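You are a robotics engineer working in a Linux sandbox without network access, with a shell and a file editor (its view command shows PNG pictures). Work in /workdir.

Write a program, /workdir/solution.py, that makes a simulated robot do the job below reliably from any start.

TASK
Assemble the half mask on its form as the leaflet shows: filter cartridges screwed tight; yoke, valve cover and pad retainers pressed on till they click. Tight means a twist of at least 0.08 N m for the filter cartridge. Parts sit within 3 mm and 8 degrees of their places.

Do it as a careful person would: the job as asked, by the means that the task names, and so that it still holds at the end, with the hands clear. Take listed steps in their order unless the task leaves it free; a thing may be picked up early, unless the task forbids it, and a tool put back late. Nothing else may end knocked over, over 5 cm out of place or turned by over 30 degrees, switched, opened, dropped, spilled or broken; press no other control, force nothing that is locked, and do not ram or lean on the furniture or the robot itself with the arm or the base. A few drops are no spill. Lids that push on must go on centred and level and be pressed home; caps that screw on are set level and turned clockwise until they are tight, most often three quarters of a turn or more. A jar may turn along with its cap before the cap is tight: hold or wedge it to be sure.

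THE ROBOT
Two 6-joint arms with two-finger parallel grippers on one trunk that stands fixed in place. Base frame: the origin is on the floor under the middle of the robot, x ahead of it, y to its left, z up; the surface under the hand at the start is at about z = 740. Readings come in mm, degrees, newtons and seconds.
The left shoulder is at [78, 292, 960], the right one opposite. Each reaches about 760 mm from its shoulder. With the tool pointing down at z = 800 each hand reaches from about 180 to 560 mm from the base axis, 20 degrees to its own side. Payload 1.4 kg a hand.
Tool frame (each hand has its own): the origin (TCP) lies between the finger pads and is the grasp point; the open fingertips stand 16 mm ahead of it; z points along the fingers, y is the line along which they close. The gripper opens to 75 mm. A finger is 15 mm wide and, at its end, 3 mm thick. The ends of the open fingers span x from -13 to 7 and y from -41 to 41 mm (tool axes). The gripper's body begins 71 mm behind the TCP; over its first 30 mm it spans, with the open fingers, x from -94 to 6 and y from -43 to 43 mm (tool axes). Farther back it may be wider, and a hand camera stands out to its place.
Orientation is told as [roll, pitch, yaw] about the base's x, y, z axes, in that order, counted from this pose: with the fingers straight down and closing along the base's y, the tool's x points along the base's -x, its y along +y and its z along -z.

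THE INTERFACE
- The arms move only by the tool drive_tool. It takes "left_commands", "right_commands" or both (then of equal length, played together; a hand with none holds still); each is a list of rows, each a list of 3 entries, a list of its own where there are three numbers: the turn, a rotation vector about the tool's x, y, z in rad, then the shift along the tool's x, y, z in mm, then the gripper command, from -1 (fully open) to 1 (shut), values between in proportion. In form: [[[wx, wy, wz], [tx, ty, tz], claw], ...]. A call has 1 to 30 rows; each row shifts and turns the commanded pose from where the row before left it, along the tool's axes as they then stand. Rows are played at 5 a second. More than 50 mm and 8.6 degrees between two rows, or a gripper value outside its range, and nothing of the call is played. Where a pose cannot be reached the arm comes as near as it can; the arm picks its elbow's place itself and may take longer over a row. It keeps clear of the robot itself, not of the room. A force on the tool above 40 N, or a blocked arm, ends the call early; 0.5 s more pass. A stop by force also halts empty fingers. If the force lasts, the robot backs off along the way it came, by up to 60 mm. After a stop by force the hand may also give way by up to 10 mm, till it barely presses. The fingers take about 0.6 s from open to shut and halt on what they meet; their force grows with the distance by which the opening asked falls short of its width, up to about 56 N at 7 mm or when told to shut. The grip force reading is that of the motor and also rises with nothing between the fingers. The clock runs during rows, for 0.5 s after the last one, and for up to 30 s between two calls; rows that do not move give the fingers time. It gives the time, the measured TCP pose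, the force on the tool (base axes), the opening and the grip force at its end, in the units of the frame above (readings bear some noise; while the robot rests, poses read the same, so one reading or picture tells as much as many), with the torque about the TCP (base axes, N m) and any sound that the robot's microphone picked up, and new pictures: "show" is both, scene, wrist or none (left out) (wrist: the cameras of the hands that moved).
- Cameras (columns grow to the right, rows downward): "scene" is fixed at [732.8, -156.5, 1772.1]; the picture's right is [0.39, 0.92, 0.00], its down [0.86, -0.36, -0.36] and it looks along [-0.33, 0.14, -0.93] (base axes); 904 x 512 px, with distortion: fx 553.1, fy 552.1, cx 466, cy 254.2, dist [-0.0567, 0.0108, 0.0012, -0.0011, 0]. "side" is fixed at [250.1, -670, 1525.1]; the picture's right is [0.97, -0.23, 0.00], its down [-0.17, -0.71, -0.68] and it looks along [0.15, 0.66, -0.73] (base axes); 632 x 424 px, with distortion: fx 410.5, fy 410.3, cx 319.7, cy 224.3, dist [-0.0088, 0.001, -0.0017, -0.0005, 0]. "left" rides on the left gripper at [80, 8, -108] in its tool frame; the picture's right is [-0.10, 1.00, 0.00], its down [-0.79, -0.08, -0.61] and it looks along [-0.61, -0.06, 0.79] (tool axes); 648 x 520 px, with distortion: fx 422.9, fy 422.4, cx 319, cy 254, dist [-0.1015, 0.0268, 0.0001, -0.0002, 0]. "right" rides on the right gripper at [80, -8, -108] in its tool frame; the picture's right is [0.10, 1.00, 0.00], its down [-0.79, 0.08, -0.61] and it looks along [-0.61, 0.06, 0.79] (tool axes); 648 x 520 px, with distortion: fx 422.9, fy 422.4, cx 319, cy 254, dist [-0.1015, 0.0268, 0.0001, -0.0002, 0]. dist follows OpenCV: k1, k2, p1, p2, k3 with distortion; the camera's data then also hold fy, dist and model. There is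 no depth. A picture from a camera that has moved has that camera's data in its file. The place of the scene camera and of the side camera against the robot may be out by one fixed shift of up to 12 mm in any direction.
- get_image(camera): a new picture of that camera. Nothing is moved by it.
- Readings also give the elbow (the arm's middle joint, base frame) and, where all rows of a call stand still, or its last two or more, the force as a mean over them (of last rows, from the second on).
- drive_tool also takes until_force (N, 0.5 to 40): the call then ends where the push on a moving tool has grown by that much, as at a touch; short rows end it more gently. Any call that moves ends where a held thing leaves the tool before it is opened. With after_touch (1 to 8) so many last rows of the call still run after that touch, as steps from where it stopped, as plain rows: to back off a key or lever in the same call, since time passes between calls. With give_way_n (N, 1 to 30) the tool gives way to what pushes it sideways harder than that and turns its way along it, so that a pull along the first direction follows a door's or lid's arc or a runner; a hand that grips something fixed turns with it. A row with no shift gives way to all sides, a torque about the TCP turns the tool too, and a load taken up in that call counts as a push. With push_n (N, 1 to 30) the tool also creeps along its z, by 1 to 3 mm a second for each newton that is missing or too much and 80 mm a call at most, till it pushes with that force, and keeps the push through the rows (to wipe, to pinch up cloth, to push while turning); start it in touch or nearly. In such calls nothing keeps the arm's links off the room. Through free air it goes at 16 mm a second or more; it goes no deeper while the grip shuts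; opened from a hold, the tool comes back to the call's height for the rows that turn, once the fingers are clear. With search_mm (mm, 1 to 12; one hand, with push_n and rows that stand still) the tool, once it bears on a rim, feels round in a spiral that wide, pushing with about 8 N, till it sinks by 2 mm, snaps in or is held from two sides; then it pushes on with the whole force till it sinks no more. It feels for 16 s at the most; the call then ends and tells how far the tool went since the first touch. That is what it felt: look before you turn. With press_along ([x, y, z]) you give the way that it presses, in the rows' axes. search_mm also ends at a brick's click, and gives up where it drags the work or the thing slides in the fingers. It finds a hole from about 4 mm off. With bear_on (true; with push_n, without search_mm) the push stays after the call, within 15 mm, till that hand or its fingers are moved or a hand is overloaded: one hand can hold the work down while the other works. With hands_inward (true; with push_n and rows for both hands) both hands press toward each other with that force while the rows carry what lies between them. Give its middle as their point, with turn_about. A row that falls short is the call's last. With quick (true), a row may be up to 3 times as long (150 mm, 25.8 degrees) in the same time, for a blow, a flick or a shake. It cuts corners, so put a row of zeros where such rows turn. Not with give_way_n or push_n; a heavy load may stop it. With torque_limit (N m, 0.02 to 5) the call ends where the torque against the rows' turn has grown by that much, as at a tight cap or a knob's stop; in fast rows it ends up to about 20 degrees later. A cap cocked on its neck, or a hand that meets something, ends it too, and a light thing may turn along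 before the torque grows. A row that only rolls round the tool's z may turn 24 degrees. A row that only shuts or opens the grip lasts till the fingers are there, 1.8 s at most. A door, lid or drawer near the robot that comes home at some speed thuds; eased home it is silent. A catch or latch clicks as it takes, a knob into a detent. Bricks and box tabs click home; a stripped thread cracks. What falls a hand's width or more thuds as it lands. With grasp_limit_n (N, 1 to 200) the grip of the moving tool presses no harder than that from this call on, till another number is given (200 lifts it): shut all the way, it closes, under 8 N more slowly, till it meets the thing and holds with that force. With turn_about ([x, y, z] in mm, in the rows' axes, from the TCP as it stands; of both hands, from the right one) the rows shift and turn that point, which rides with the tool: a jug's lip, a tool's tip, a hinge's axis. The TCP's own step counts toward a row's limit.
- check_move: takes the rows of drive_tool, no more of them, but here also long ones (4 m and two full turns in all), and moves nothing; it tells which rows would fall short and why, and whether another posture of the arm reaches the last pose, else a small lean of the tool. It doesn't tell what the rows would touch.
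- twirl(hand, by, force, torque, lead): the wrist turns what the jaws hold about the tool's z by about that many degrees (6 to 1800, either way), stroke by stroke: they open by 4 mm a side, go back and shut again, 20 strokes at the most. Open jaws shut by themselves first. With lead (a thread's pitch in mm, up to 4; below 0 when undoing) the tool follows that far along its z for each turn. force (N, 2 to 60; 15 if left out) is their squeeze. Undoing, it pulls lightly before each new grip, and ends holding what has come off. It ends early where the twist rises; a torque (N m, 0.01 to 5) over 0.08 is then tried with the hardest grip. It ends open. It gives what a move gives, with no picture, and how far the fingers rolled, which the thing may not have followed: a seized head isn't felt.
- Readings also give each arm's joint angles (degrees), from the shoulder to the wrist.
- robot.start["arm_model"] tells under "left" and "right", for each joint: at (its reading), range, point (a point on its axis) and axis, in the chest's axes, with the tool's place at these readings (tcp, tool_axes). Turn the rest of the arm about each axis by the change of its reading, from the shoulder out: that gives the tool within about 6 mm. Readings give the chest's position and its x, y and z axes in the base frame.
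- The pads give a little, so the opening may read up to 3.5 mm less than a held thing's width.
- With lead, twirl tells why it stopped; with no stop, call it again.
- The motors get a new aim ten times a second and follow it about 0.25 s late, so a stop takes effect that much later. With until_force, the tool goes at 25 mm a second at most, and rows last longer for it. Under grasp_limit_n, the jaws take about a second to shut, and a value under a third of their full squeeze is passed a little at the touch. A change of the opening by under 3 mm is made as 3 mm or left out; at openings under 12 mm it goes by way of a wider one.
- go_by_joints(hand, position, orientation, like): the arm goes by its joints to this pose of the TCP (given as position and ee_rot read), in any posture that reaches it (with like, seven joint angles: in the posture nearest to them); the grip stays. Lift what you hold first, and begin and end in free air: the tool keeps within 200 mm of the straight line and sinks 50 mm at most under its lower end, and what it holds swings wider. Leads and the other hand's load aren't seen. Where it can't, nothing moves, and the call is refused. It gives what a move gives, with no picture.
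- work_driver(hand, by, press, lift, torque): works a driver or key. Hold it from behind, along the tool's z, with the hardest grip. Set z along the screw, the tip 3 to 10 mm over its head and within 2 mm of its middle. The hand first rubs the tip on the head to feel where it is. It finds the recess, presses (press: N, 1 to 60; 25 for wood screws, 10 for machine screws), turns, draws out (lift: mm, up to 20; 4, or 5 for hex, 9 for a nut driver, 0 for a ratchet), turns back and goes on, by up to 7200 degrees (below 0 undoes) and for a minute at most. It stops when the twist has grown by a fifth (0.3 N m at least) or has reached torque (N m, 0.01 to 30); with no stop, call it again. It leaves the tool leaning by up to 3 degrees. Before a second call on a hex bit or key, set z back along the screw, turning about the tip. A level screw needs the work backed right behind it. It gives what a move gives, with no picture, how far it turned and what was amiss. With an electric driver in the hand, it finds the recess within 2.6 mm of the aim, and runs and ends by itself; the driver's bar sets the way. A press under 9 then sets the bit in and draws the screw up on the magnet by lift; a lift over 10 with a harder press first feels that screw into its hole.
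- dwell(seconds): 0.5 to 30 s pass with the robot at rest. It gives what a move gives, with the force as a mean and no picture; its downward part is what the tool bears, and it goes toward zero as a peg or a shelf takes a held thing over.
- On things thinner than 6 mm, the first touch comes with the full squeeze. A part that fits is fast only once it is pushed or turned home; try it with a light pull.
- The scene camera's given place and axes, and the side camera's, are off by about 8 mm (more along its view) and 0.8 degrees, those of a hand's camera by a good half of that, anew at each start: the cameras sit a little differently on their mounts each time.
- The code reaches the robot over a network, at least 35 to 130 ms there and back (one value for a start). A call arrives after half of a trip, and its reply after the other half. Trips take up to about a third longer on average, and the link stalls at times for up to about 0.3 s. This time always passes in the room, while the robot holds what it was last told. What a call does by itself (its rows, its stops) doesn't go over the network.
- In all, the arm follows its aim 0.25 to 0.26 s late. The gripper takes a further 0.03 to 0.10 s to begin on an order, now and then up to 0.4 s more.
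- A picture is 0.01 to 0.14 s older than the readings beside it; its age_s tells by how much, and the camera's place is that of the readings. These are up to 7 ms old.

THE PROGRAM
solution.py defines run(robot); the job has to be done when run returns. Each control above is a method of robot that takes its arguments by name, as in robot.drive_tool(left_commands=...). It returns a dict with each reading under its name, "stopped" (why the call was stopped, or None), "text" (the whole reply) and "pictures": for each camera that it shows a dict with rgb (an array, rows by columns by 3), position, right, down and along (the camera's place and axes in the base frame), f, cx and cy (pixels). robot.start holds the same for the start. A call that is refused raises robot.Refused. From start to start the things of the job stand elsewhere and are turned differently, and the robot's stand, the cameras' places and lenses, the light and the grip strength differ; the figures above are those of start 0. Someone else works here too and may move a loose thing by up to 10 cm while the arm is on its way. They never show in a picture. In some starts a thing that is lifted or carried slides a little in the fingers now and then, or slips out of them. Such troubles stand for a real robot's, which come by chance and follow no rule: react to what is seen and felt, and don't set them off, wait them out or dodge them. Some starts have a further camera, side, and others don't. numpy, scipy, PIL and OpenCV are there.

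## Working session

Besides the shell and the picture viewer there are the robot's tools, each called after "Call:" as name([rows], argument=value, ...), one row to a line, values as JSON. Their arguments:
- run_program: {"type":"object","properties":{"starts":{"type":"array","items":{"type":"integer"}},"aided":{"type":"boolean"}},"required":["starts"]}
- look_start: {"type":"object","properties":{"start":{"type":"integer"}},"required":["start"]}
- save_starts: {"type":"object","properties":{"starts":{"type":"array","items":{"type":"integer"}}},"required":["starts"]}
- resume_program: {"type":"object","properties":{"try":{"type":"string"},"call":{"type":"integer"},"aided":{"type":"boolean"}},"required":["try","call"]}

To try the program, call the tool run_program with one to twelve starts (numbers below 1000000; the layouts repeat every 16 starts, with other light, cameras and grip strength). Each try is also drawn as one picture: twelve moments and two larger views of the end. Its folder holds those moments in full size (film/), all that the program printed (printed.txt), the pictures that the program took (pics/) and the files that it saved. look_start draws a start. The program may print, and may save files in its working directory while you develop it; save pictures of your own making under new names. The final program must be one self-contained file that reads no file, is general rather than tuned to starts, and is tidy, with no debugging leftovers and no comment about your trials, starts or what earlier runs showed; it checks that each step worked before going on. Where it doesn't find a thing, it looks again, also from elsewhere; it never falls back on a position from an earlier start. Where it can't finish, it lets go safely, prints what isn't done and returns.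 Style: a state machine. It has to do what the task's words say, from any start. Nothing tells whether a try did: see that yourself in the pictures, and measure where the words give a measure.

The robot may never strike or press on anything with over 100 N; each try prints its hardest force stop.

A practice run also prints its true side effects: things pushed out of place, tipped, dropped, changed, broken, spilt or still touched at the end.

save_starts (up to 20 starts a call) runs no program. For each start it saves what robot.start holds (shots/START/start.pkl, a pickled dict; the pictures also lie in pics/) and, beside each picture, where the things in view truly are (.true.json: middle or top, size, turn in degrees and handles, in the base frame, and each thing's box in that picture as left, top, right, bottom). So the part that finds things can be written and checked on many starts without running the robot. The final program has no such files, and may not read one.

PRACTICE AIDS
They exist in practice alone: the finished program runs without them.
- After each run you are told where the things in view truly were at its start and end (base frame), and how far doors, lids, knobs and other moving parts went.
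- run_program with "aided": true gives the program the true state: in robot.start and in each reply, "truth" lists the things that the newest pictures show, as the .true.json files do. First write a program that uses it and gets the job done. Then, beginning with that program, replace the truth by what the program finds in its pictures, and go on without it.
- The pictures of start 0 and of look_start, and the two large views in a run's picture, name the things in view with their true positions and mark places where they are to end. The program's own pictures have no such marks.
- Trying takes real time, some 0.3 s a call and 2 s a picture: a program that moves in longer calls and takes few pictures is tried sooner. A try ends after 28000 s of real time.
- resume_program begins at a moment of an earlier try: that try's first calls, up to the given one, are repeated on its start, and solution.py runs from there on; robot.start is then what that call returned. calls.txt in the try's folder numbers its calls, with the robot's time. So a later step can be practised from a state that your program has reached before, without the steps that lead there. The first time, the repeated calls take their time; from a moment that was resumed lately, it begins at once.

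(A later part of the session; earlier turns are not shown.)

```bash
cd /workdir/dev; ls -la . src; wc -l src/*
```

```text
.:
total 324
drwxr-xr-x 3 agent agent   4096 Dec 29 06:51 .
drwxr-xr-x 8 agent agent   4096 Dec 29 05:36 ..
-rw-r--r-- 1 agent agent    968 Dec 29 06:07 P.json
-rw-r--r-- 1 agent agent    970 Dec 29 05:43 aik.py
-rw-r--r-- 1 agent agent   1194 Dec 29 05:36 base.py
-rwxr-xr-x 1 agent agent    197 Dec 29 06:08 build.sh
-rw-r--r-- 1 agent agent   3697 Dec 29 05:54 calib.py
-rw-r--r-- 1 agent agent   5325 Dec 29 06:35 dbg.py
-rw-r--r-- 1 agent agent   2723 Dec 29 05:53 dv.py
-rw-r--r-- 1 agent agent   1581 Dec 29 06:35 dv2.py
-rw-r--r-- 1 agent agent   1105 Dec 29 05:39 e1.py
-rw-r--r-- 1 agent agent   1899 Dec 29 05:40 e2.py
-rw-r--r-- 1 agent agent   1801 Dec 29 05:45 e3.py
-rw-r--r-- 1 agent agent   1543 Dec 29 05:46 e4.py
-rw-r--r-- 1 agent agent   2709 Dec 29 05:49 e5.py
-rw-r--r-- 1 agent agent   5750 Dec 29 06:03 hand.pkl
-rw-r--r-- 1 agent agent   1504 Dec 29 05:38 kin.py
-rw-r--r-- 1 agent agent    748 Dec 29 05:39 mont.py
-rw-r--r-- 1 agent agent   1791 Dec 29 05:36 mot0.py
-rw-r--r-- 1 agent agent   3716 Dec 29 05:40 mot1.py
-rw-r--r-- 1 agent agent 136235 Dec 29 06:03 sag.pkl
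-rw-r--r-- 1 agent agent   7097 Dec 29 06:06 shapes_dev.py
drwxr-xr-x 2 agent agent   4096 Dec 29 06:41 src
-rw-r--r-- 1 agent agent    434 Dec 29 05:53 t1.py
-rw-r--r-- 1 agent agent    383 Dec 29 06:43 t10.py
-rw-r--r-- 1 agent agent    634 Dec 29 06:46 t11.py
-rw-r--r-- 1 agent agent    427 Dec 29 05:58 t2.py
-rw-r--r-- 1 agent agent    866 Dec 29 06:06 t3.py
-rw-r--r-- 1 agent agent   4505 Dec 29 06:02 t4.py
-rw-r--r-- 1 agent agent   1411 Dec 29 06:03 t5.py
-rw-r--r-- 1 agent agent   2845 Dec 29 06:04 t6.py
-rw-r--r-- 1 agent agent    612 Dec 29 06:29 t7.py
-rw-r--r-- 1 agent agent    529 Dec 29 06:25 t8.py
-rw-r--r-- 1 agent agent    367 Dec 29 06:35 t9.py
-rw-r--r-- 1 agent agent    612 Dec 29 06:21 vv.py
-rw-r--r-- 1 agent agent   2180 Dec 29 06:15 x0.py
-rw-r--r-- 1 agent agent   1140 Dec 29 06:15 x1.py
-rw-r--r-- 1 agent agent   1959 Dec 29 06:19 x2.py
-rw-r--r-- 1 agent agent   2158 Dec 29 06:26 x3.py
-rw-r--r-- 1 agent agent   2677 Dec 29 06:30 x4.py
-rw-r--r-- 1 agent agent   2056 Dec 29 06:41 x5.py
-rw-r--r-- 1 agent agent   1136 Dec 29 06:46 x6.py
-rw-r--r-- 1 agent agent   2155 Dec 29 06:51 x7.py

src:
total 80
drwxr-xr-x 2 agent agent  4096 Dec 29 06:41 .
drwxr-xr-x 3 agent agent  4096 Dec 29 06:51 ..
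-rw-r--r-- 1 agent agent  1641 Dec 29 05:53 s10_math.py
-rw-r--r-- 1 agent agent  6910 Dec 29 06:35 s20_shape.py
-rw-r--r-- 1 agent agent  6595 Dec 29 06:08 s25_parts.py
-rw-r--r-- 1 agent agent 10236 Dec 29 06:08 s30_fit.py
-rw-r--r-- 1 agent agent  2802 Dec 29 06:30 s40_kinematics.py
-rw-r--r-- 1 agent agent  2599 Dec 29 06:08 s50_map.py
-rw-r--r-- 1 agent agent  5955 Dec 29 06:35 s55_things.py
-rw-r--r-- 1 agent agent  7802 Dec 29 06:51 s60_arm.py
-rw-r--r-- 1 agent agent  9839 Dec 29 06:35 s70_bench.py
-rw-r--r-- 1 agent agent  1565 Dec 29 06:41 s80_plan.py
   79 src/s10_math.py
  129 src/s20_shape.py
  155 src/s25_parts.py
  180 src/s30_fit.py
   54 src/s40_kinematics.py
   57 src/s50_map.py
  108 src/s55_things.py
  163 src/s60_arm.py
  179 src/s70_bench.py
   33 src/s80_plan.py
 1137 total
```

```bash
cd /workdir/dev; cat src/s10_math.py src/s20_shape.py src/s25_parts.py
```

```text
import itertools

import cv2
import numpy as np
from scipy import ndimage
from scipy.spatial.transform import Rotation

# ---------------------------------------------------------------- rigid poses (4 x 4, mm)

X, Y, Z = np.eye(3)
DOWN = np.diag([-1.0, 1.0, -1.0])
DEG = np.pi / 180


def unit(v):
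    return v / (np.linalg.norm(v, axis=-1, keepdims=True) + 1e-12)


def rot(vector):
    return cv2.Rodrigues(np.array(vector, float))[0]


def rotvec(matrix):
    return Rotation.from_matrix(matrix[:3, :3]).as_rotvec()


def pose(at=(0, 0, 0), turn=np.eye(3)):
    T = np.eye(4)
    T[:3, :3], T[:3, 3] = turn, at
    return T


def upright(at, yaw=0.0):
    return pose(at, rot(Z * yaw * DEG))


def inv(T):
    return pose(-T[:3, :3].T @ T[:3, 3], T[:3, :3].T)


def apply(T, points):
    return np.asarray(points, float) @ T[:3, :3].T + T[:3, 3]


def moved(T, shift):
    return pose(T[:3, 3] + shift, T[:3, :3])


def turned(T, vector, about):
    R = rot(vector)
    return pose(about + R @ (T[:3, 3] - about), R @ T[:3, :3])


def yaw_of(T):
    return np.arctan2(T[1, 0] - T[0, 1], T[0, 0] + T[1, 1]) / DEG


def lean_of(T):
    return np.arccos(np.clip(T[2, 2], -1, 1)) / DEG


def wrap(angle, period=360.0):
    return (angle + period / 2) % period - period / 2


def skew(v):
    return np.array([[0, -v[2], v[1]], [v[2], 0, -v[0]], [-v[1], v[0], 0]])


def nearest_rotation(matrix):
    u, _, vt = np.linalg.svd(matrix)
    return u @ vt


def swing(a, b):
    """Rotation vector of the shortest turn from direction a to direction b."""
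    axis = np.cross(a, b)
    return unit(axis) * np.arctan2(np.linalg.norm(axis), a @ b)


# ---------------------------------------------------------------- edge models

# How the colour changes on leaving a material across its outline (weights on R, G, B).
HUES = {
    "any": (0, 0, 0),
    "dark": (0.33, 0.33, 0.33),
    "light": (-0.33, -0.33, -0.33),
    "yellow": (-0.4, -0.3, 0.9),
    "orange": (-0.9, 0.3, 0.5),
    "blue": (1.1, 0.0, -0.9),
    "teal": (1.3, -0.3, -0.9),
    "magenta": (-0.5, 1.1, -0.3),
    "wood": (-0.9, 0.1, 0.7),
    "grey": (-1.0, 2.0, -1.0),
}
HUE_NAMES = list(HUES)
HUE_WEIGHTS = np.array(list(HUES.values()), np.float32)


class Shape:
    """A rigid body as sharp edges, curved surfaces (for outlines) and solids (for hiding)."""

    def __init__(self):
        self.edges, self.surfaces, self.solids = [], [], []

    def edge(self, points, tangents, face_a, face_b, hue, out=None, weight=1.0, tag=""):
        """An edge between two faces; with `out` its hue holds even where both faces show."""
        painted = out is not None
        columns = [points, tangents, face_a, face_b, out if painted else np.add(face_a, face_b)]
        columns = [np.broadcast_to(np.asarray(c, float), np.shape(points)) for c in columns]
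        self.edges.append((np.stack(columns, 1), HUE_NAMES.index(hue), painted, weight, tag))

    def ring(self, radius, z, face_a, face_b, hue, at=(0, 0), out=None, weight=1.0, tag=""):
        """A level circle; its faces and `out` are given as (radial, upward) directions."""
        angle = np.linspace(0, 2 * np.pi, max(12, int(radius * 3.2)), endpoint=False)
        radial = np.c_[np.cos(angle), np.sin(angle), 0 * angle]
        a, b, out = [d and unit(radial * d[0] + Z * d[1]) for d in (face_a, face_b, out)]
        self.edge(radial * radius + (*at, z), np.cross(Z, radial), a, b, hue, out, weight, tag)

    def line(self, start, end, face_a, face_b, hue, out=None, weight=1.0, tag="", step=1.8):
        start, end = np.array(start, float), np.array(end, float)
        n = max(2, int(np.linalg.norm(end - start) / step))
        points = start + (end - start) * (np.arange(n)[:, None] + 0.75) / (n + 0.5)
        self.edge(points, unit(end - start), face_a, face_b, hue, out, weight, tag)

    def surface(self, grid, hue, weight=1.0, tag=""):
        """A smooth surface as closed rings, from the bottom up, each anticlockwise."""
        around = np.roll(grid, -1, 1) - np.roll(grid, 1, 1)
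        normals = unit(np.cross(around, np.gradient(grid, axis=0)))
        self.surfaces.append((grid, normals, HUE_NAMES.index(hue), weight, tag))

    def wall(self, radius, z0, z1, hue, at=(0, 0), weight=1.0, tag=""):
        angle = np.linspace(0, 2 * np.pi, 72, endpoint=False)
        heights = np.linspace(z0 + 0.6, z1 - 0.6, max(2, int((z1 - z0) / 1.6)))
        x, y = at[0] + radius * np.cos(angle), at[1] + radius * np.sin(angle)
        self.surface(np.array([np.c_[x, y, 0 * x + z] for z in heights]), hue, weight, tag)

    def tube(self, outer, z0, z1, at=(0, 0), inner=0.0):
        def inside(p):
            r = np.hypot(p[..., 0] - at[0], p[..., 1] - at[1])
            return (r < outer - 0.25) & (r >= inner + 0.25 * (inner > 0)) & (p[..., 2] > z0 + 0.25) & (p[..., 2] < z1 - 0.25)
        self.solids.append(inside)

    def block(self, low, high):
        low, high = np.add(low, 0.25), np.add(high, -0.25)
        self.solids.append(lambda p: ((p > low) & (p < high)).all(-1))

    def box(self, low, high, hue, weight=1.0, tag="", step=1.8, solid=True):
        ends = np.array([low, high], float)
        for k in range(3):
            i, j = (k + 1) % 3, (k + 2) % 3
            for a, b in itertools.product((0, 1), repeat=2):
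                line = ends.copy()
                line[:, i], line[:, j] = ends[a, i], ends[b, j]
                faces = np.eye(3)[i] * (2 * a - 1), np.eye(3)[j] * (2 * b - 1)
                self.line(*line, *faces, hue, weight=weight, tag=f"{tag}{k}{a}{b}", step=step)
        if solid:
            self.block(low, high)

    def squashed(self, along, share):
        """This shape, shrunk to `share` of its size along a direction."""
        shape, M = Shape(), np.eye(3) + (share - 1) * np.outer(along, along)
        back = np.linalg.inv(M)
        shape.solids = [lambda p, inside=inside: inside(p @ back) for inside in self.solids]
        shape.edges = [(np.concatenate([data[:, :1] @ M, unit(data[:, 1:2] @ M), unit(data[:, 2:] @ back)], 1), *rest) for data, *rest in self.edges]
        shape.surfaces = [(grid @ M, unit(normals @ back), *rest) for grid, normals, *rest in self.surfaces]
        return shape

    def hides(self, points, eye, reach=np.geomspace(0.7, 130, 44)):
        """Which of the points this shape hides from the eye (with a negative reach: lies behind)."""
        samples = points[:, None] + unit(eye - points)[:, None] * reach[:, None]
        hidden = np.zeros(len(points), bool)
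        for inside in self.solids:
            hidden[~hidden] = inside(samples[~hidden]).any(1)
        return hidden

    def seen_from(self, eye):
        """Visible edge points: places, outward normals across the view, hues, weights, tags."""
        found = []
        for data, hue, painted, weight, tag in self.edges:
            point, tangent, face_a, face_b, out = data.transpose(1, 0, 2)
            view = unit(eye - point)
            a, b = (face_a * view).sum(1), (face_b * view).sum(1)
            normal = np.cross(tangent, view)
            keep = (np.maximum(a, b) > 0.03) & (np.linalg.norm(normal, axis=1) > 0.15)
            normal = unit(normal) * np.sign((normal * out).sum(1))[:, None]
            outline = painted | (np.minimum(a, b) < 0)
            weights = weight * np.where(outline, 1.0, (0.25 if hue else 0.5) * (np.minimum(a, b) > 0.15))
            if hue and not painted:
                backed = outline & self.hides(point + 0.7 * normal, eye, -np.geomspace(1.5, 90, 24))
                outline, weights = outline & ~backed, np.where(backed, 0.3, 1.0) * weights
            keep &= weights > 0
            found.append((point[keep], normal[keep], (hue * outline)[keep], weights[keep], np.full(keep.sum(), tag)))
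        for grid, normals, hue, weight, tag in self.surfaces:
            facing = (normals * (eye - grid)).sum(-1)
            for axis in (0, 1):
                after = np.roll(facing, -1, axis)
                crossing = facing * after < 0
                if axis == 0:
                    crossing[-1] = False
                share = (facing[crossing] / (facing - after)[crossing])[:, None]
                point, normal = [v[crossing] * (1 - share) + np.roll(v, -1, axis)[crossing] * share for v in (grid, normals)]
                n = len(point)
                found.append((point, unit(normal), np.full(n, hue), np.full(n, weight), np.full(n, tag)))
        columns = [np.concatenate(c) for c in zip(*found)]
        shown = ~self.hides(columns[0], eye)
        return [c[shown] for c in columns]



# ---------------------------------------------------------------- the parts (origin under the middle, mm)

PORTS = {"left": (2.0, 40.0), "right": (2.0, -40.0), "chin": (-40.0, 0.0)}
LUG = (41.0, 0.0)
PLATE = np.array([95.0, 85.0, 10.0])


def egg(length, width):
    t = np.linspace(0, 2 * np.pi, 96, endpoint=False)
    return np.c_[length * np.cos(t), width * np.sin(t) * (1 - 0.258 * np.cos(t))]


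def loft(shape, base, scales, heights):
    """Adds a solid whose sections are scaled copies of `base`, and gives its rings."""
    angles, radii = np.arctan2(base[:, 1], base[:, 0]), np.hypot(*base.T)

    def inside(p):
        limit = np.interp(np.arctan2(p[..., 1], p[..., 0]), angles, radii, period=2 * np.pi)
        return np.hypot(p[..., 0], p[..., 1]) < limit * np.interp(p[..., 2] + 0.5, heights, scales, left=0, right=0) - 0.6

    shape.solids.append(inside)
    return np.array([np.c_[base * k, np.full(len(base), z)] for k, z in zip(scales, heights)])


def dome(shape, base, foot, height, squareness):
    t = np.linspace(0, 1.45, 16)
    return loft(shape, base, np.cos(t) ** squareness[0], foot + height * np.sin(t) ** squareness[1])


def seam(shape, ring, hue, out):
    tangents = unit(np.roll(ring, -1, 0) - np.roll(ring, 1, 0))
    face = unit(np.cross(tangents, Z) + 0.12 * Z)
    shape.edge(ring, tangents, face, face, hue, out)


def facepiece_shape():
    shape, base, u = Shape(), egg(67.2, 57.16), np.linspace(0, 1, 14)
    skirt = loft(shape, base, 1 - 0.111 * u + 0.11 * u * (1 - u), 41.1 * u)
    shape.surface(skirt[1:], "teal")
    seam(shape, skirt[-1], "teal", Z)
    shape.surface(dome(shape, 0.889 * base, 41.1, 14.3, (0.3, 1.15)), "any", weight=0.4)
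    for at in PORTS.values():
        shape.tube(19, 30, 58.6, at)
        shape.tube(15, 40, 62.8, at)
        shape.tube(15, 40, 66.6, at, inner=11.25)
        shape.ring(9.48, 62.8, (0, 1), (0, 1), "dark", at, out=(1, 0))
        shape.ring(11.25, 67, (0, 1), (-1, 0), "dark", at, out=(1, 0))
        shape.ring(14.86, 66.5, (0, 1), (1, 0), "any", at)
        shape.ring(18.98, 58.6, (0, 1), (1, 0), "any", at)
        shape.wall(15.36, 62, 66, "any", at)
        shape.wall(18.98, 46, 58.6, "any", at)
        for (along, across), end, side in itertools.product(((X, Y), (Y, X)), (-1, 1), (-1, 1)):
            middle = np.array([*at, 63.0]) + across * side * 1.24
            shape.line(middle + along * end * 2.3, middle + along * end * 9, Z, Z, "dark", out=-across * side)
    shape.box((LUG[0] - 3.26, -7.73, 45), (LUG[0] + 3.26, 7.73, 62.1), "any", weight=1.5)
    return shape


def form_shape():
    shape = Shape()
    shape.box((-94.8, -85, 0.6), (94.8, 85, PLATE[2]), "dark", step=4)
    rings = dome(shape, egg(61.8, 51.4) + (0.6, 0), PLATE[2], 35.5, (0.39, 0.73))
    shape.surface(rings, "wood")
    seam(shape, rings[0], "wood", -Z)
    return shape


def valve_shape(hue):
    shape = Shape()
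    shape.tube(10.5, 0, 0.9)
    shape.tube(4.4, 0, 15.2)
    shape.ring(10.5, 0, (1, 0), (0, -1), hue)
    shape.ring(10.5, 0.9, (1, 0), (0, 1), hue)
    shape.wall(4.5, 3, 14.6, "any")
    shape.ring(4.2, 15.2, (1, 0), (0, 1), "any")
    return shape


def can_shape(radius, height, bevel, hue, rings=()):
    shape = Shape()
    shape.tube(radius, 0, height - bevel)
    shape.wall(radius, 0, height - 2 * bevel, hue)
    shape.ring(radius, 0, (1, 0), (0, -1), hue)
    shape.ring(radius - bevel, height - bevel, (1, 0), (0, 1), hue)
    for inner in rings:
        shape.ring(inner, height, (0, 1), (0, 1), "any", out=(1, 0), weight=0.5)
    return shape


def cartridge_shape():
    shape = Shape()
    shape.tube(18, 0, 11)
    shape.tube(26.2, 10.3, 32)
    shape.tube(28.5, 25, 30)
    shape.tube(26.2, 10.3, 35.7, inner=23)
    shape.ring(20.95, 32, (0, 1), (0, 1), "dark", out=(1, 0))
    shape.ring(23, 36, (0, 1), (-1, 0), "dark", out=(1, 0))
    shape.ring(26.1, 35.6, (0, 1), (1, 0), "any")
    shape.ring(28.9, 30.7, (0, 1), (1, 0), "grey", weight=0.4)
    shape.ring(26.2, 12.4, (1, 0), (1, 0), "magenta", out=(0, -1))
    shape.ring(26.2, 23.2, (1, 0), (1, 0), "magenta", out=(0, 1))
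    shape.wall(26.25, 12.4, 23.2, "magenta")
    shape.ring(26.5, 10.3, (1, 0), (0, -1), "any", weight=0.5)
    shape.ring(18, 0, (1, 0), (0, -1), "any", weight=0.4)
    return shape


def yoke_shape():
    shape = Shape()
    for middle, half, hole, foot in ((0, (12.1, 7.33), (8.4, 3.76), 0), (-41, (5, 9.92), (1.94, 6.95), 2.3), (41, (5, 9.92), (1.94, 6.95), 2.3)):
        low, high = (middle - half[0], -half[1], foot), (middle + half[0], half[1], 12.05)
        shape.box(low, high, "dark")
        corners = [np.array([middle + i * hole[0], j * hole[1], 12.05]) for i, j in ((-1, -1), (1, -1), (1, 1), (-1, 1))]
        for a, b in zip(corners, corners[1:] + corners[:1]):
            inward = np.cross(Z, unit(b - a))
            shape.line(a, b, Z, inward, "light", out=inward, weight=0.7)
    for end, side, (z, face) in itertools.product((-1, 1), (-1, 1), ((2.7, -Z), (12.0, Z))):
        shape.line((12.1 * end, 5.74 * side, z), (36 * end, 5.74 * side, z), side * Y, face, "dark")
    shape.block((-37, -5.74, 2.7), (37, 5.74, 12))
    return shape


# ---------------------------------------------------------------- the hand (tool frame, mm)

SIDE = {"left": 1.0, "right": -1.0}
TIP = np.array([7.0, 0.0, 16.0])


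def camera_mount(hand):
    s = SIDE[hand]
    axes = [[-0.0976 * s, 0.9952, 0], [-0.7869, -0.0772 * s, -0.6123], [-0.6093, -0.06 * s, 0.7906]]
    return pose((79.95, 7.9 * s, -107.4), nearest_rotation(np.transpose(axes)))


def finger_corners(width, side):
    """A finger's corners: outer edge from the base to the tip, then the pad's far edge back to the base."""
    corners = np.array([[7, 24.1, -60], [7.08, 24.08, -51], [7, 7.39, -10.66], [7, 2.69, 16],
                        [7, -0.2, 16], [-6.4, -0.14, 16], [-62.15, 2.26, -50], [-70, 3, -60], [7, 2.7, -60]])
    corners[:, 1] = side * (width / 2 + corners[:, 1])
    return corners


def fingers_shape(hand, width):
    """The outline of the open fingers, by which a hand's camera finds its own place."""
    shape = Shape()
    for side in (-1, 1):
        c = finger_corners(width, side)
        for a, b, share, out in ((2, 1, 0.8, Y), (3, 2, 1, Y), (4, 5, 1, -Y), (5, 6, 0.6, -Y)):
            shape.line(c[a], c[a] + share * (c[b] - c[a]), X, X, "dark", out=out * side, step=1.2)
        shape.line(c[3], c[4], X, X, "dark", out=Z)
    carrier = [(6.5, SIDE[hand] * (width / 2 - inward), -62.08) for inward in (33, 20)]
    shape.line(*carrier, X, X, "dark", out=Z, step=1.2)
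    return shape
```

```bash
cd /workdir/dev; cat src/s30_fit.py src/s40_kinematics.py
```

```text
# ---------------------------------------------------------------- pictures and model fitting

class Picture:
    """One picture with its camera; `pose` is the camera's given place in the base frame."""

    def __init__(self, data):
        self.rgb = cv2.GaussianBlur(data["rgb"].astype(np.float32), (0, 0), 0.6)
        self.focal = np.array([data["f"], data.get("fy", data["f"])], float)
        self.centre = np.array([data["cx"], data["cy"]], float)
        self.dist = np.array(data.get("dist", np.zeros(5)), float)
        self.pose = pose(data["position"], nearest_rotation(np.array([data["right"], data["down"], data["along"]], float).T))
        self.size = np.array(self.rgb.shape[1::-1])
        self.blocked = np.zeros(self.rgb.shape[:2], np.uint8)
        self.tool = None

    def project(self, points):
        """Pixels of points in the camera's frame."""
        k1, k2, p1, p2, k3 = self.dist
        x, y = (np.clip(points[..., i] / np.maximum(points[..., 2], 1.0), -3, 3) for i in (0, 1))
        r2 = x * x + y * y
        bend = np.minimum(r2, 1.5)
        radial = 1 + bend * (k1 + bend * (k2 + bend * k3))
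        u = x * radial + 2 * p1 * x * y + p2 * (r2 + 2 * x * x)
        v = y * radial + 2 * p2 * x * y + p1 * (r2 + 2 * y * y)
        return np.stack([u, v], -1) * self.focal + self.centre

    def rays(self, pixels):
        matrix = np.array([[self.focal[0], 0, self.centre[0]], [0, self.focal[1], self.centre[1]], [0, 0, 1]])
        flat = cv2.undistortPoints(np.array(pixels, float).reshape(-1, 1, 2), matrix, self.dist)[:, 0]
        return np.c_[flat, np.ones(len(flat))]

    def sample(self, pixels, image=None):
        pixels = pixels.astype(np.float32)
        return cv2.remap(self.rgb if image is None else image, pixels[..., 0], pixels[..., 1],
                         cv2.INTER_LINEAR, borderMode=cv2.BORDER_REPLICATE)

    def mask_hand(self, eye, width):
        """Mark what the hand covers; `eye` is the camera's pose in the tool frame."""
        self.tool, patches = eye, [[(6.5, y, z) for y, z in ((-75, -62), (75, -62), (75, -105), (-75, -105))]]
        for side in (-1, 1):
            corners = finger_corners(width, side)
            patches += [corners[[0, 1, 2, 3, 4, 8]], corners[4:], corners[:8]]
        for corners in patches:
            border = np.concatenate([np.linspace(a, b, 8) for a, b in zip(corners, np.roll(corners, -1, 0))])
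            cv2.fillPoly(self.blocked, [np.rint(self.project(apply(inv(eye), border))).astype(np.int32)], 1)
        self.blocked = cv2.dilate(self.blocked, np.ones((7, 7), np.uint8))

    def shows(self, points):
        """Which points (camera frame) lie in the picture and are not behind the hand."""
        pixels = self.project(points)
        inside = ((pixels > 3) & (pixels < self.size - 4)).all(-1) & (points[..., 2] > 20)
        u, v = np.moveaxis(np.clip(pixels, 0, self.size - 1).astype(int), -1, 0)
        in_front = self.tool is not None and apply(self.tool, points)[..., 0] > TIP[0] + 3
        return inside & ((self.blocked[v, u] == 0) | in_front)


class Outline:
    """The edge points of a shape at pose T (camera frame) that a picture should show."""

    def __init__(self, picture, shape, T, hiders=(), most=900):
        points, normals, hues, weights, tags = shape.seen_from(inv(T)[:3, 3])
        seen = apply(T, points)
        pixels = picture.project(seen)
        keep = picture.shows(seen)
        for other, place in hiders:
            back = inv(place)
            keep[keep] = ~other.hides(apply(back, seen[keep]), back[:3, 3], np.arange(1.0, 150, 2.0))
        keep = np.flatnonzero(keep)
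        keep = keep[np.linspace(0, len(keep) - 1, min(most, len(keep))).astype(int)]
        self.points, self.pixels, self.hues, self.weights, self.tags = (v[keep] for v in (points, pixels, hues, weights, tags))
        seen, normals = seen[keep], normals[keep] @ T[:3, :3].T
        along = unit(picture.project(seen + 0.1 * unit(np.cross(normals, seen))) - self.pixels)
        across = along[:, ::-1] * (1, -1)
        self.across = across * np.sign((across * (picture.project(seen + 0.1 * normals) - self.pixels)).sum(1))[:, None]
        self.along = along


def contrast(slope, level, hues):
    """Edge strength (about 0 to 1) from colour slopes across an edge and the local brightness."""
    weights = HUE_WEIGHTS[hues].reshape((len(hues),) + (1,) * (slope.ndim - 2) + (3,))
    plain = 0.5 * np.sqrt((slope ** 2).mean(-1))
    strength = np.where(weights.any(-1), (slope * weights).sum(-1), plain)
    return strength, np.clip(np.tanh(strength / (0.06 * (level + 25))), 0, 1)


def edge_candidates(picture, outline, reach, count=4):
    """For each outline point the best few edges across it: offsets (px) and strengths."""
    steps = np.arange(-reach - 1, reach + 1.01, 0.5)
    line = outline.pixels[:, None] + outline.across[:, None] * steps[:, None]
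    colour = sum(picture.sample(line + outline.along[:, None] * t) for t in (-1.3, 0, 1.3)) / 3
    level = ndimage.uniform_filter1d(colour.mean(-1), 9, axis=1)[:, 1:-1]
    raw, strength = contrast(colour[:, 2:] - colour[:, :-2], level, outline.hues)
    before, here, after = raw[:, :-2], raw[:, 1:-1], raw[:, 2:]
    strength = strength[:, 1:-1] * ((here > before) & (here >= after))
    offsets = steps[2:-2] + 0.25 * (after - before) / np.maximum(2 * here - before - after, 1e-3) * (strength > 0)
    best = np.argsort(-strength * np.exp(-0.5 * (offsets / reach) ** 2), axis=1)[:, :count]
    return np.take_along_axis(offsets, best, 1), np.take_along_axis(strength, best, 1)


def best_shift(picture, outline, reach):
    """The picture shift (px) that lays an outline best on the edges, and its score."""
    stride = 2 if reach > 12 else 1
    smooth = cv2.GaussianBlur(picture.rgb, (0, 0), 0.6 * stride)
    slopes = np.dstack([cv2.Sobel(smooth, cv2.CV_32F, *d, scale=1 / 8) for d in ((1, 0), (0, 1))] + [smooth.mean(-1)])
    slopes[picture.blocked > 0, :6] = 0
    grid = np.arange(-reach, reach + 1, stride)
    shifts = np.stack(np.meshgrid(grid, grid), -1).reshape(-1, 2)
    pick = np.linspace(0, len(outline.pixels) - 1, min(260, len(outline.pixels))).astype(int)
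    u, v = np.moveaxis(np.clip(np.rint(outline.pixels[pick, None]).astype(int) + shifts, 0, picture.size - 1), -1, 0)
    local, across = slopes[v, u], outline.across[pick, None, :].astype(np.float32)
    slope = local[..., :3] * across[..., :1] + local[..., 3:6] * across[..., 1:]
    sideways = np.abs(local[..., :3] * across[..., 1:] - local[..., 3:6] * across[..., :1]).mean(-1)
    straight = 1 / (1 + (2 * sideways / (np.abs(slope).mean(-1) + 0.5)) ** 2)
    weights = outline.weights[pick] * np.where(outline.hues[pick] > 0, 1.0, 0.5)
    scores = weights @ (contrast(slope, local[..., 6], outline.hues[pick])[1] * straight) / weights.sum()
    scores *= 1 - 0.1 * (shifts ** 2).sum(1) / reach ** 2
    return shifts[scores.argmax()], scores.max()


def spread(T, shift=(0, 0, 0), turn=(0, 0, 0), camera_shift=0.0, camera_turn=0.0):
    """Covariance of a pose T (camera frame): its own play (mm, degrees, own axes) and the camera's."""
    own = np.kron(np.eye(2), T[:3, :3]) * np.r_[np.multiply(turn, np.ones(3)) * DEG, np.multiply(shift, np.ones(3))]
    camera = np.block([[np.eye(3) * camera_turn * DEG, np.zeros((3, 3))],
                       [-skew(T[:3, 3]) * camera_turn * DEG, np.eye(3) * camera_shift]])
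    return own @ own.T + camera @ camera.T + np.diag([1e-8] * 3 + [1e-4] * 3)


def difference(T, T0):
    return np.r_[rotvec(T[:3, :3] @ T0[:3, :3].T), T[:3, 3] - T0[:3, 3]]


def stepped(T, step):
    return pose(T[:3, 3] + step[3:], rot(step[:3]) @ T[:3, :3])


def pixel_jacobian(picture, T, points):
    seen = apply(T, points)
    flat = np.stack([picture.project(seen + 0.05 * e) - picture.project(seen - 0.05 * e) for e in np.eye(3)], -1) * 10
    return np.concatenate([np.cross((seen - T[:3, 3])[:, None], flat), flat], -1)


class Fit:
    """A shape laid on a picture: pose T in the camera's frame, its covariance, and how well it fits."""

    def __init__(self, picture, shape, guess, covariance, search=0, hiders=(), start=None, reaches=(7, 4, 3)):
        self.T, self.covariance, self.score, self.count = guess if start is None else start, covariance, 0.0, 0
        prior = np.linalg.inv(covariance)
        if search:
            outline = Outline(picture, shape, self.T, hiders)
            if len(outline.points) < 12:
                return
            shift, _ = best_shift(picture, outline, search)
            J = pixel_jacobian(picture, self.T, outline.points).reshape(-1, 6)
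            weight = 2.0 / len(outline.points)
            self.T = stepped(self.T, np.linalg.solve(weight * J.T @ J + prior, weight * J.T @ np.tile(shift, len(J) // 2)))
        for reach in reaches:
            outline = Outline(picture, shape, self.T, hiders)
            if len(outline.points) < 12:
                self.score = 0.0
                return
            offsets, strengths = edge_candidates(picture, outline, reach)
            J = (pixel_jacobian(picture, self.T, outline.points) * outline.across[..., None]).sum(1)
            error, step = difference(self.T, guess), np.zeros(6)
            for width in np.geomspace(reach * 0.45, max(0.6, reach * 0.2), 7):
                miss = offsets - (J @ step)[:, None]
                belief = strengths ** 2 * np.exp(-0.5 * (miss / width) ** 2)
                belief /= belief.sum(1, keepdims=True) + 0.06
                weight = outline.weights * belief.sum(1) / (6 * width ** 2)
                pull = outline.weights * (belief * miss).sum(1) / (6 * width ** 2)
                information = (J.T * weight) @ J + prior
                step += np.linalg.solve(information, J.T @ pull - prior @ (error + step))
            self.T = stepped(self.T, step)
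        miss = offsets - (J @ step)[:, None]
        self.hits = (np.minimum(strengths * 2.5, 1) * np.exp(-0.5 * (miss / 0.9) ** 2)).max(1)
        self.outline, self.count = outline, len(self.hits)
        self.score = float(np.average(self.hits, weights=outline.weights))
        self.covariance = np.linalg.inv(information)
        self.surprise = float(np.sqrt((error + step) @ prior @ (error + step)))



# ---------------------------------------------------------------- arm geometry

LIMITS = np.array([[-148, 173], [-88, 118], [31, 175], [-88, 88], [2, 178], [-118, 118]], float)
STIFFNESS = np.array([80.0, 80, 80, 10, 10, 10])  # N m / rad
UPPER_ARM, FOREARM, ELBOW_OFFSET, WRIST, HAND, TCP_OFFSET = 264.0, 245.0, 60.0, 73.9, 166.4, 44.0


def waist(hand):
    return np.array([60.0, 300.0 * SIDE[hand], 960.0])


def chain(hand, q):
    """Tool pose at joint angles q (degrees), with each joint's axis and a point on it."""
    s, (a, b, c, d, e, f) = SIDE[hand], np.multiply(q, DEG)
    out, normal = np.array([np.cos(a), -s * np.sin(a), 0]), np.array([s * np.sin(a), np.cos(a), 0])

    def link(angle):
        return out * np.sin(angle) + Z * np.cos(angle)

    shoulder = waist(hand) + 20 * out
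    elbow = shoulder + UPPER_ARM * link(b)
    wrist = elbow + FOREARM * link(b + c) + ELBOW_OFFSET * link(b + c - np.pi / 2)
    ahead, back = link(b + c + d), link(b + c + d + np.pi / 2)
    palm = wrist + WRIST * ahead
    z = ahead * np.sin(e) - s * normal * np.cos(e)
    x = back * np.cos(f) - s * np.cross(z, back) * np.sin(f)
    T = pose(palm + HAND * z + TCP_OFFSET * x, np.c_[x, np.cross(z, x), z])
    return T, np.array([-s * Z, normal, normal, normal, -s * back, -s * z]), np.array([waist(hand), shoulder, elbow, wrist, palm, palm])


def joints_for(hand, T):
    """Joint angles for tool poses (any leading shape); NaN where the arm is too short."""
    s, x, z = SIDE[hand], T[..., :3, 0], T[..., :3, 2]
    palm = T[..., :3, 3] - TCP_OFFSET * x - HAND * z - waist(hand)
    bearing = np.arctan2(palm[..., 1], palm[..., 0])
    out = np.stack([np.cos(bearing), np.sin(bearing), 0 * bearing], -1)
    tilt = np.arctan2((z * out).sum(-1), -z[..., 2])
    sideways = np.arcsin(np.clip(z[..., 1] * out[..., 0] - z[..., 0] * out[..., 1], -1, 1))
    r, h = np.hypot(palm[..., 0], palm[..., 1]) - WRIST * np.sin(tilt) - 20, palm[..., 2] + WRIST * np.cos(tilt)
    lower = np.hypot(FOREARM, ELBOW_OFFSET)
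    cosine = (r * r + h * h - UPPER_ARM ** 2 - lower ** 2) / (2 * UPPER_ARM * lower)
    bend = np.where(cosine < 1, np.arccos(np.clip(cosine, -1, 1)), np.nan)
    shoulder = np.arctan2(r, h) - np.arctan2(lower * np.sin(bend), UPPER_ARM + lower * np.cos(bend))
    elbow = bend + np.arctan2(ELBOW_OFFSET, FOREARM)
    back = -out * np.cos(tilt)[..., None] - Z * np.sin(tilt)[..., None]
    roll = np.arctan2((np.cross(back, x) * z).sum(-1), (back * x).sum(-1))
    return np.stack([-s * bearing, shoulder, elbow, np.pi - tilt - shoulder - elbow, np.pi / 2 + s * sideways, -s * roll], -1) / DEG


def slack(q):
    """Degrees to the nearest joint limit; negative where a pose is out of reach."""
    return np.nan_to_num(np.minimum(q - LIMITS[:, 0], LIMITS[:, 1] - q), nan=-99).min(-1)
```

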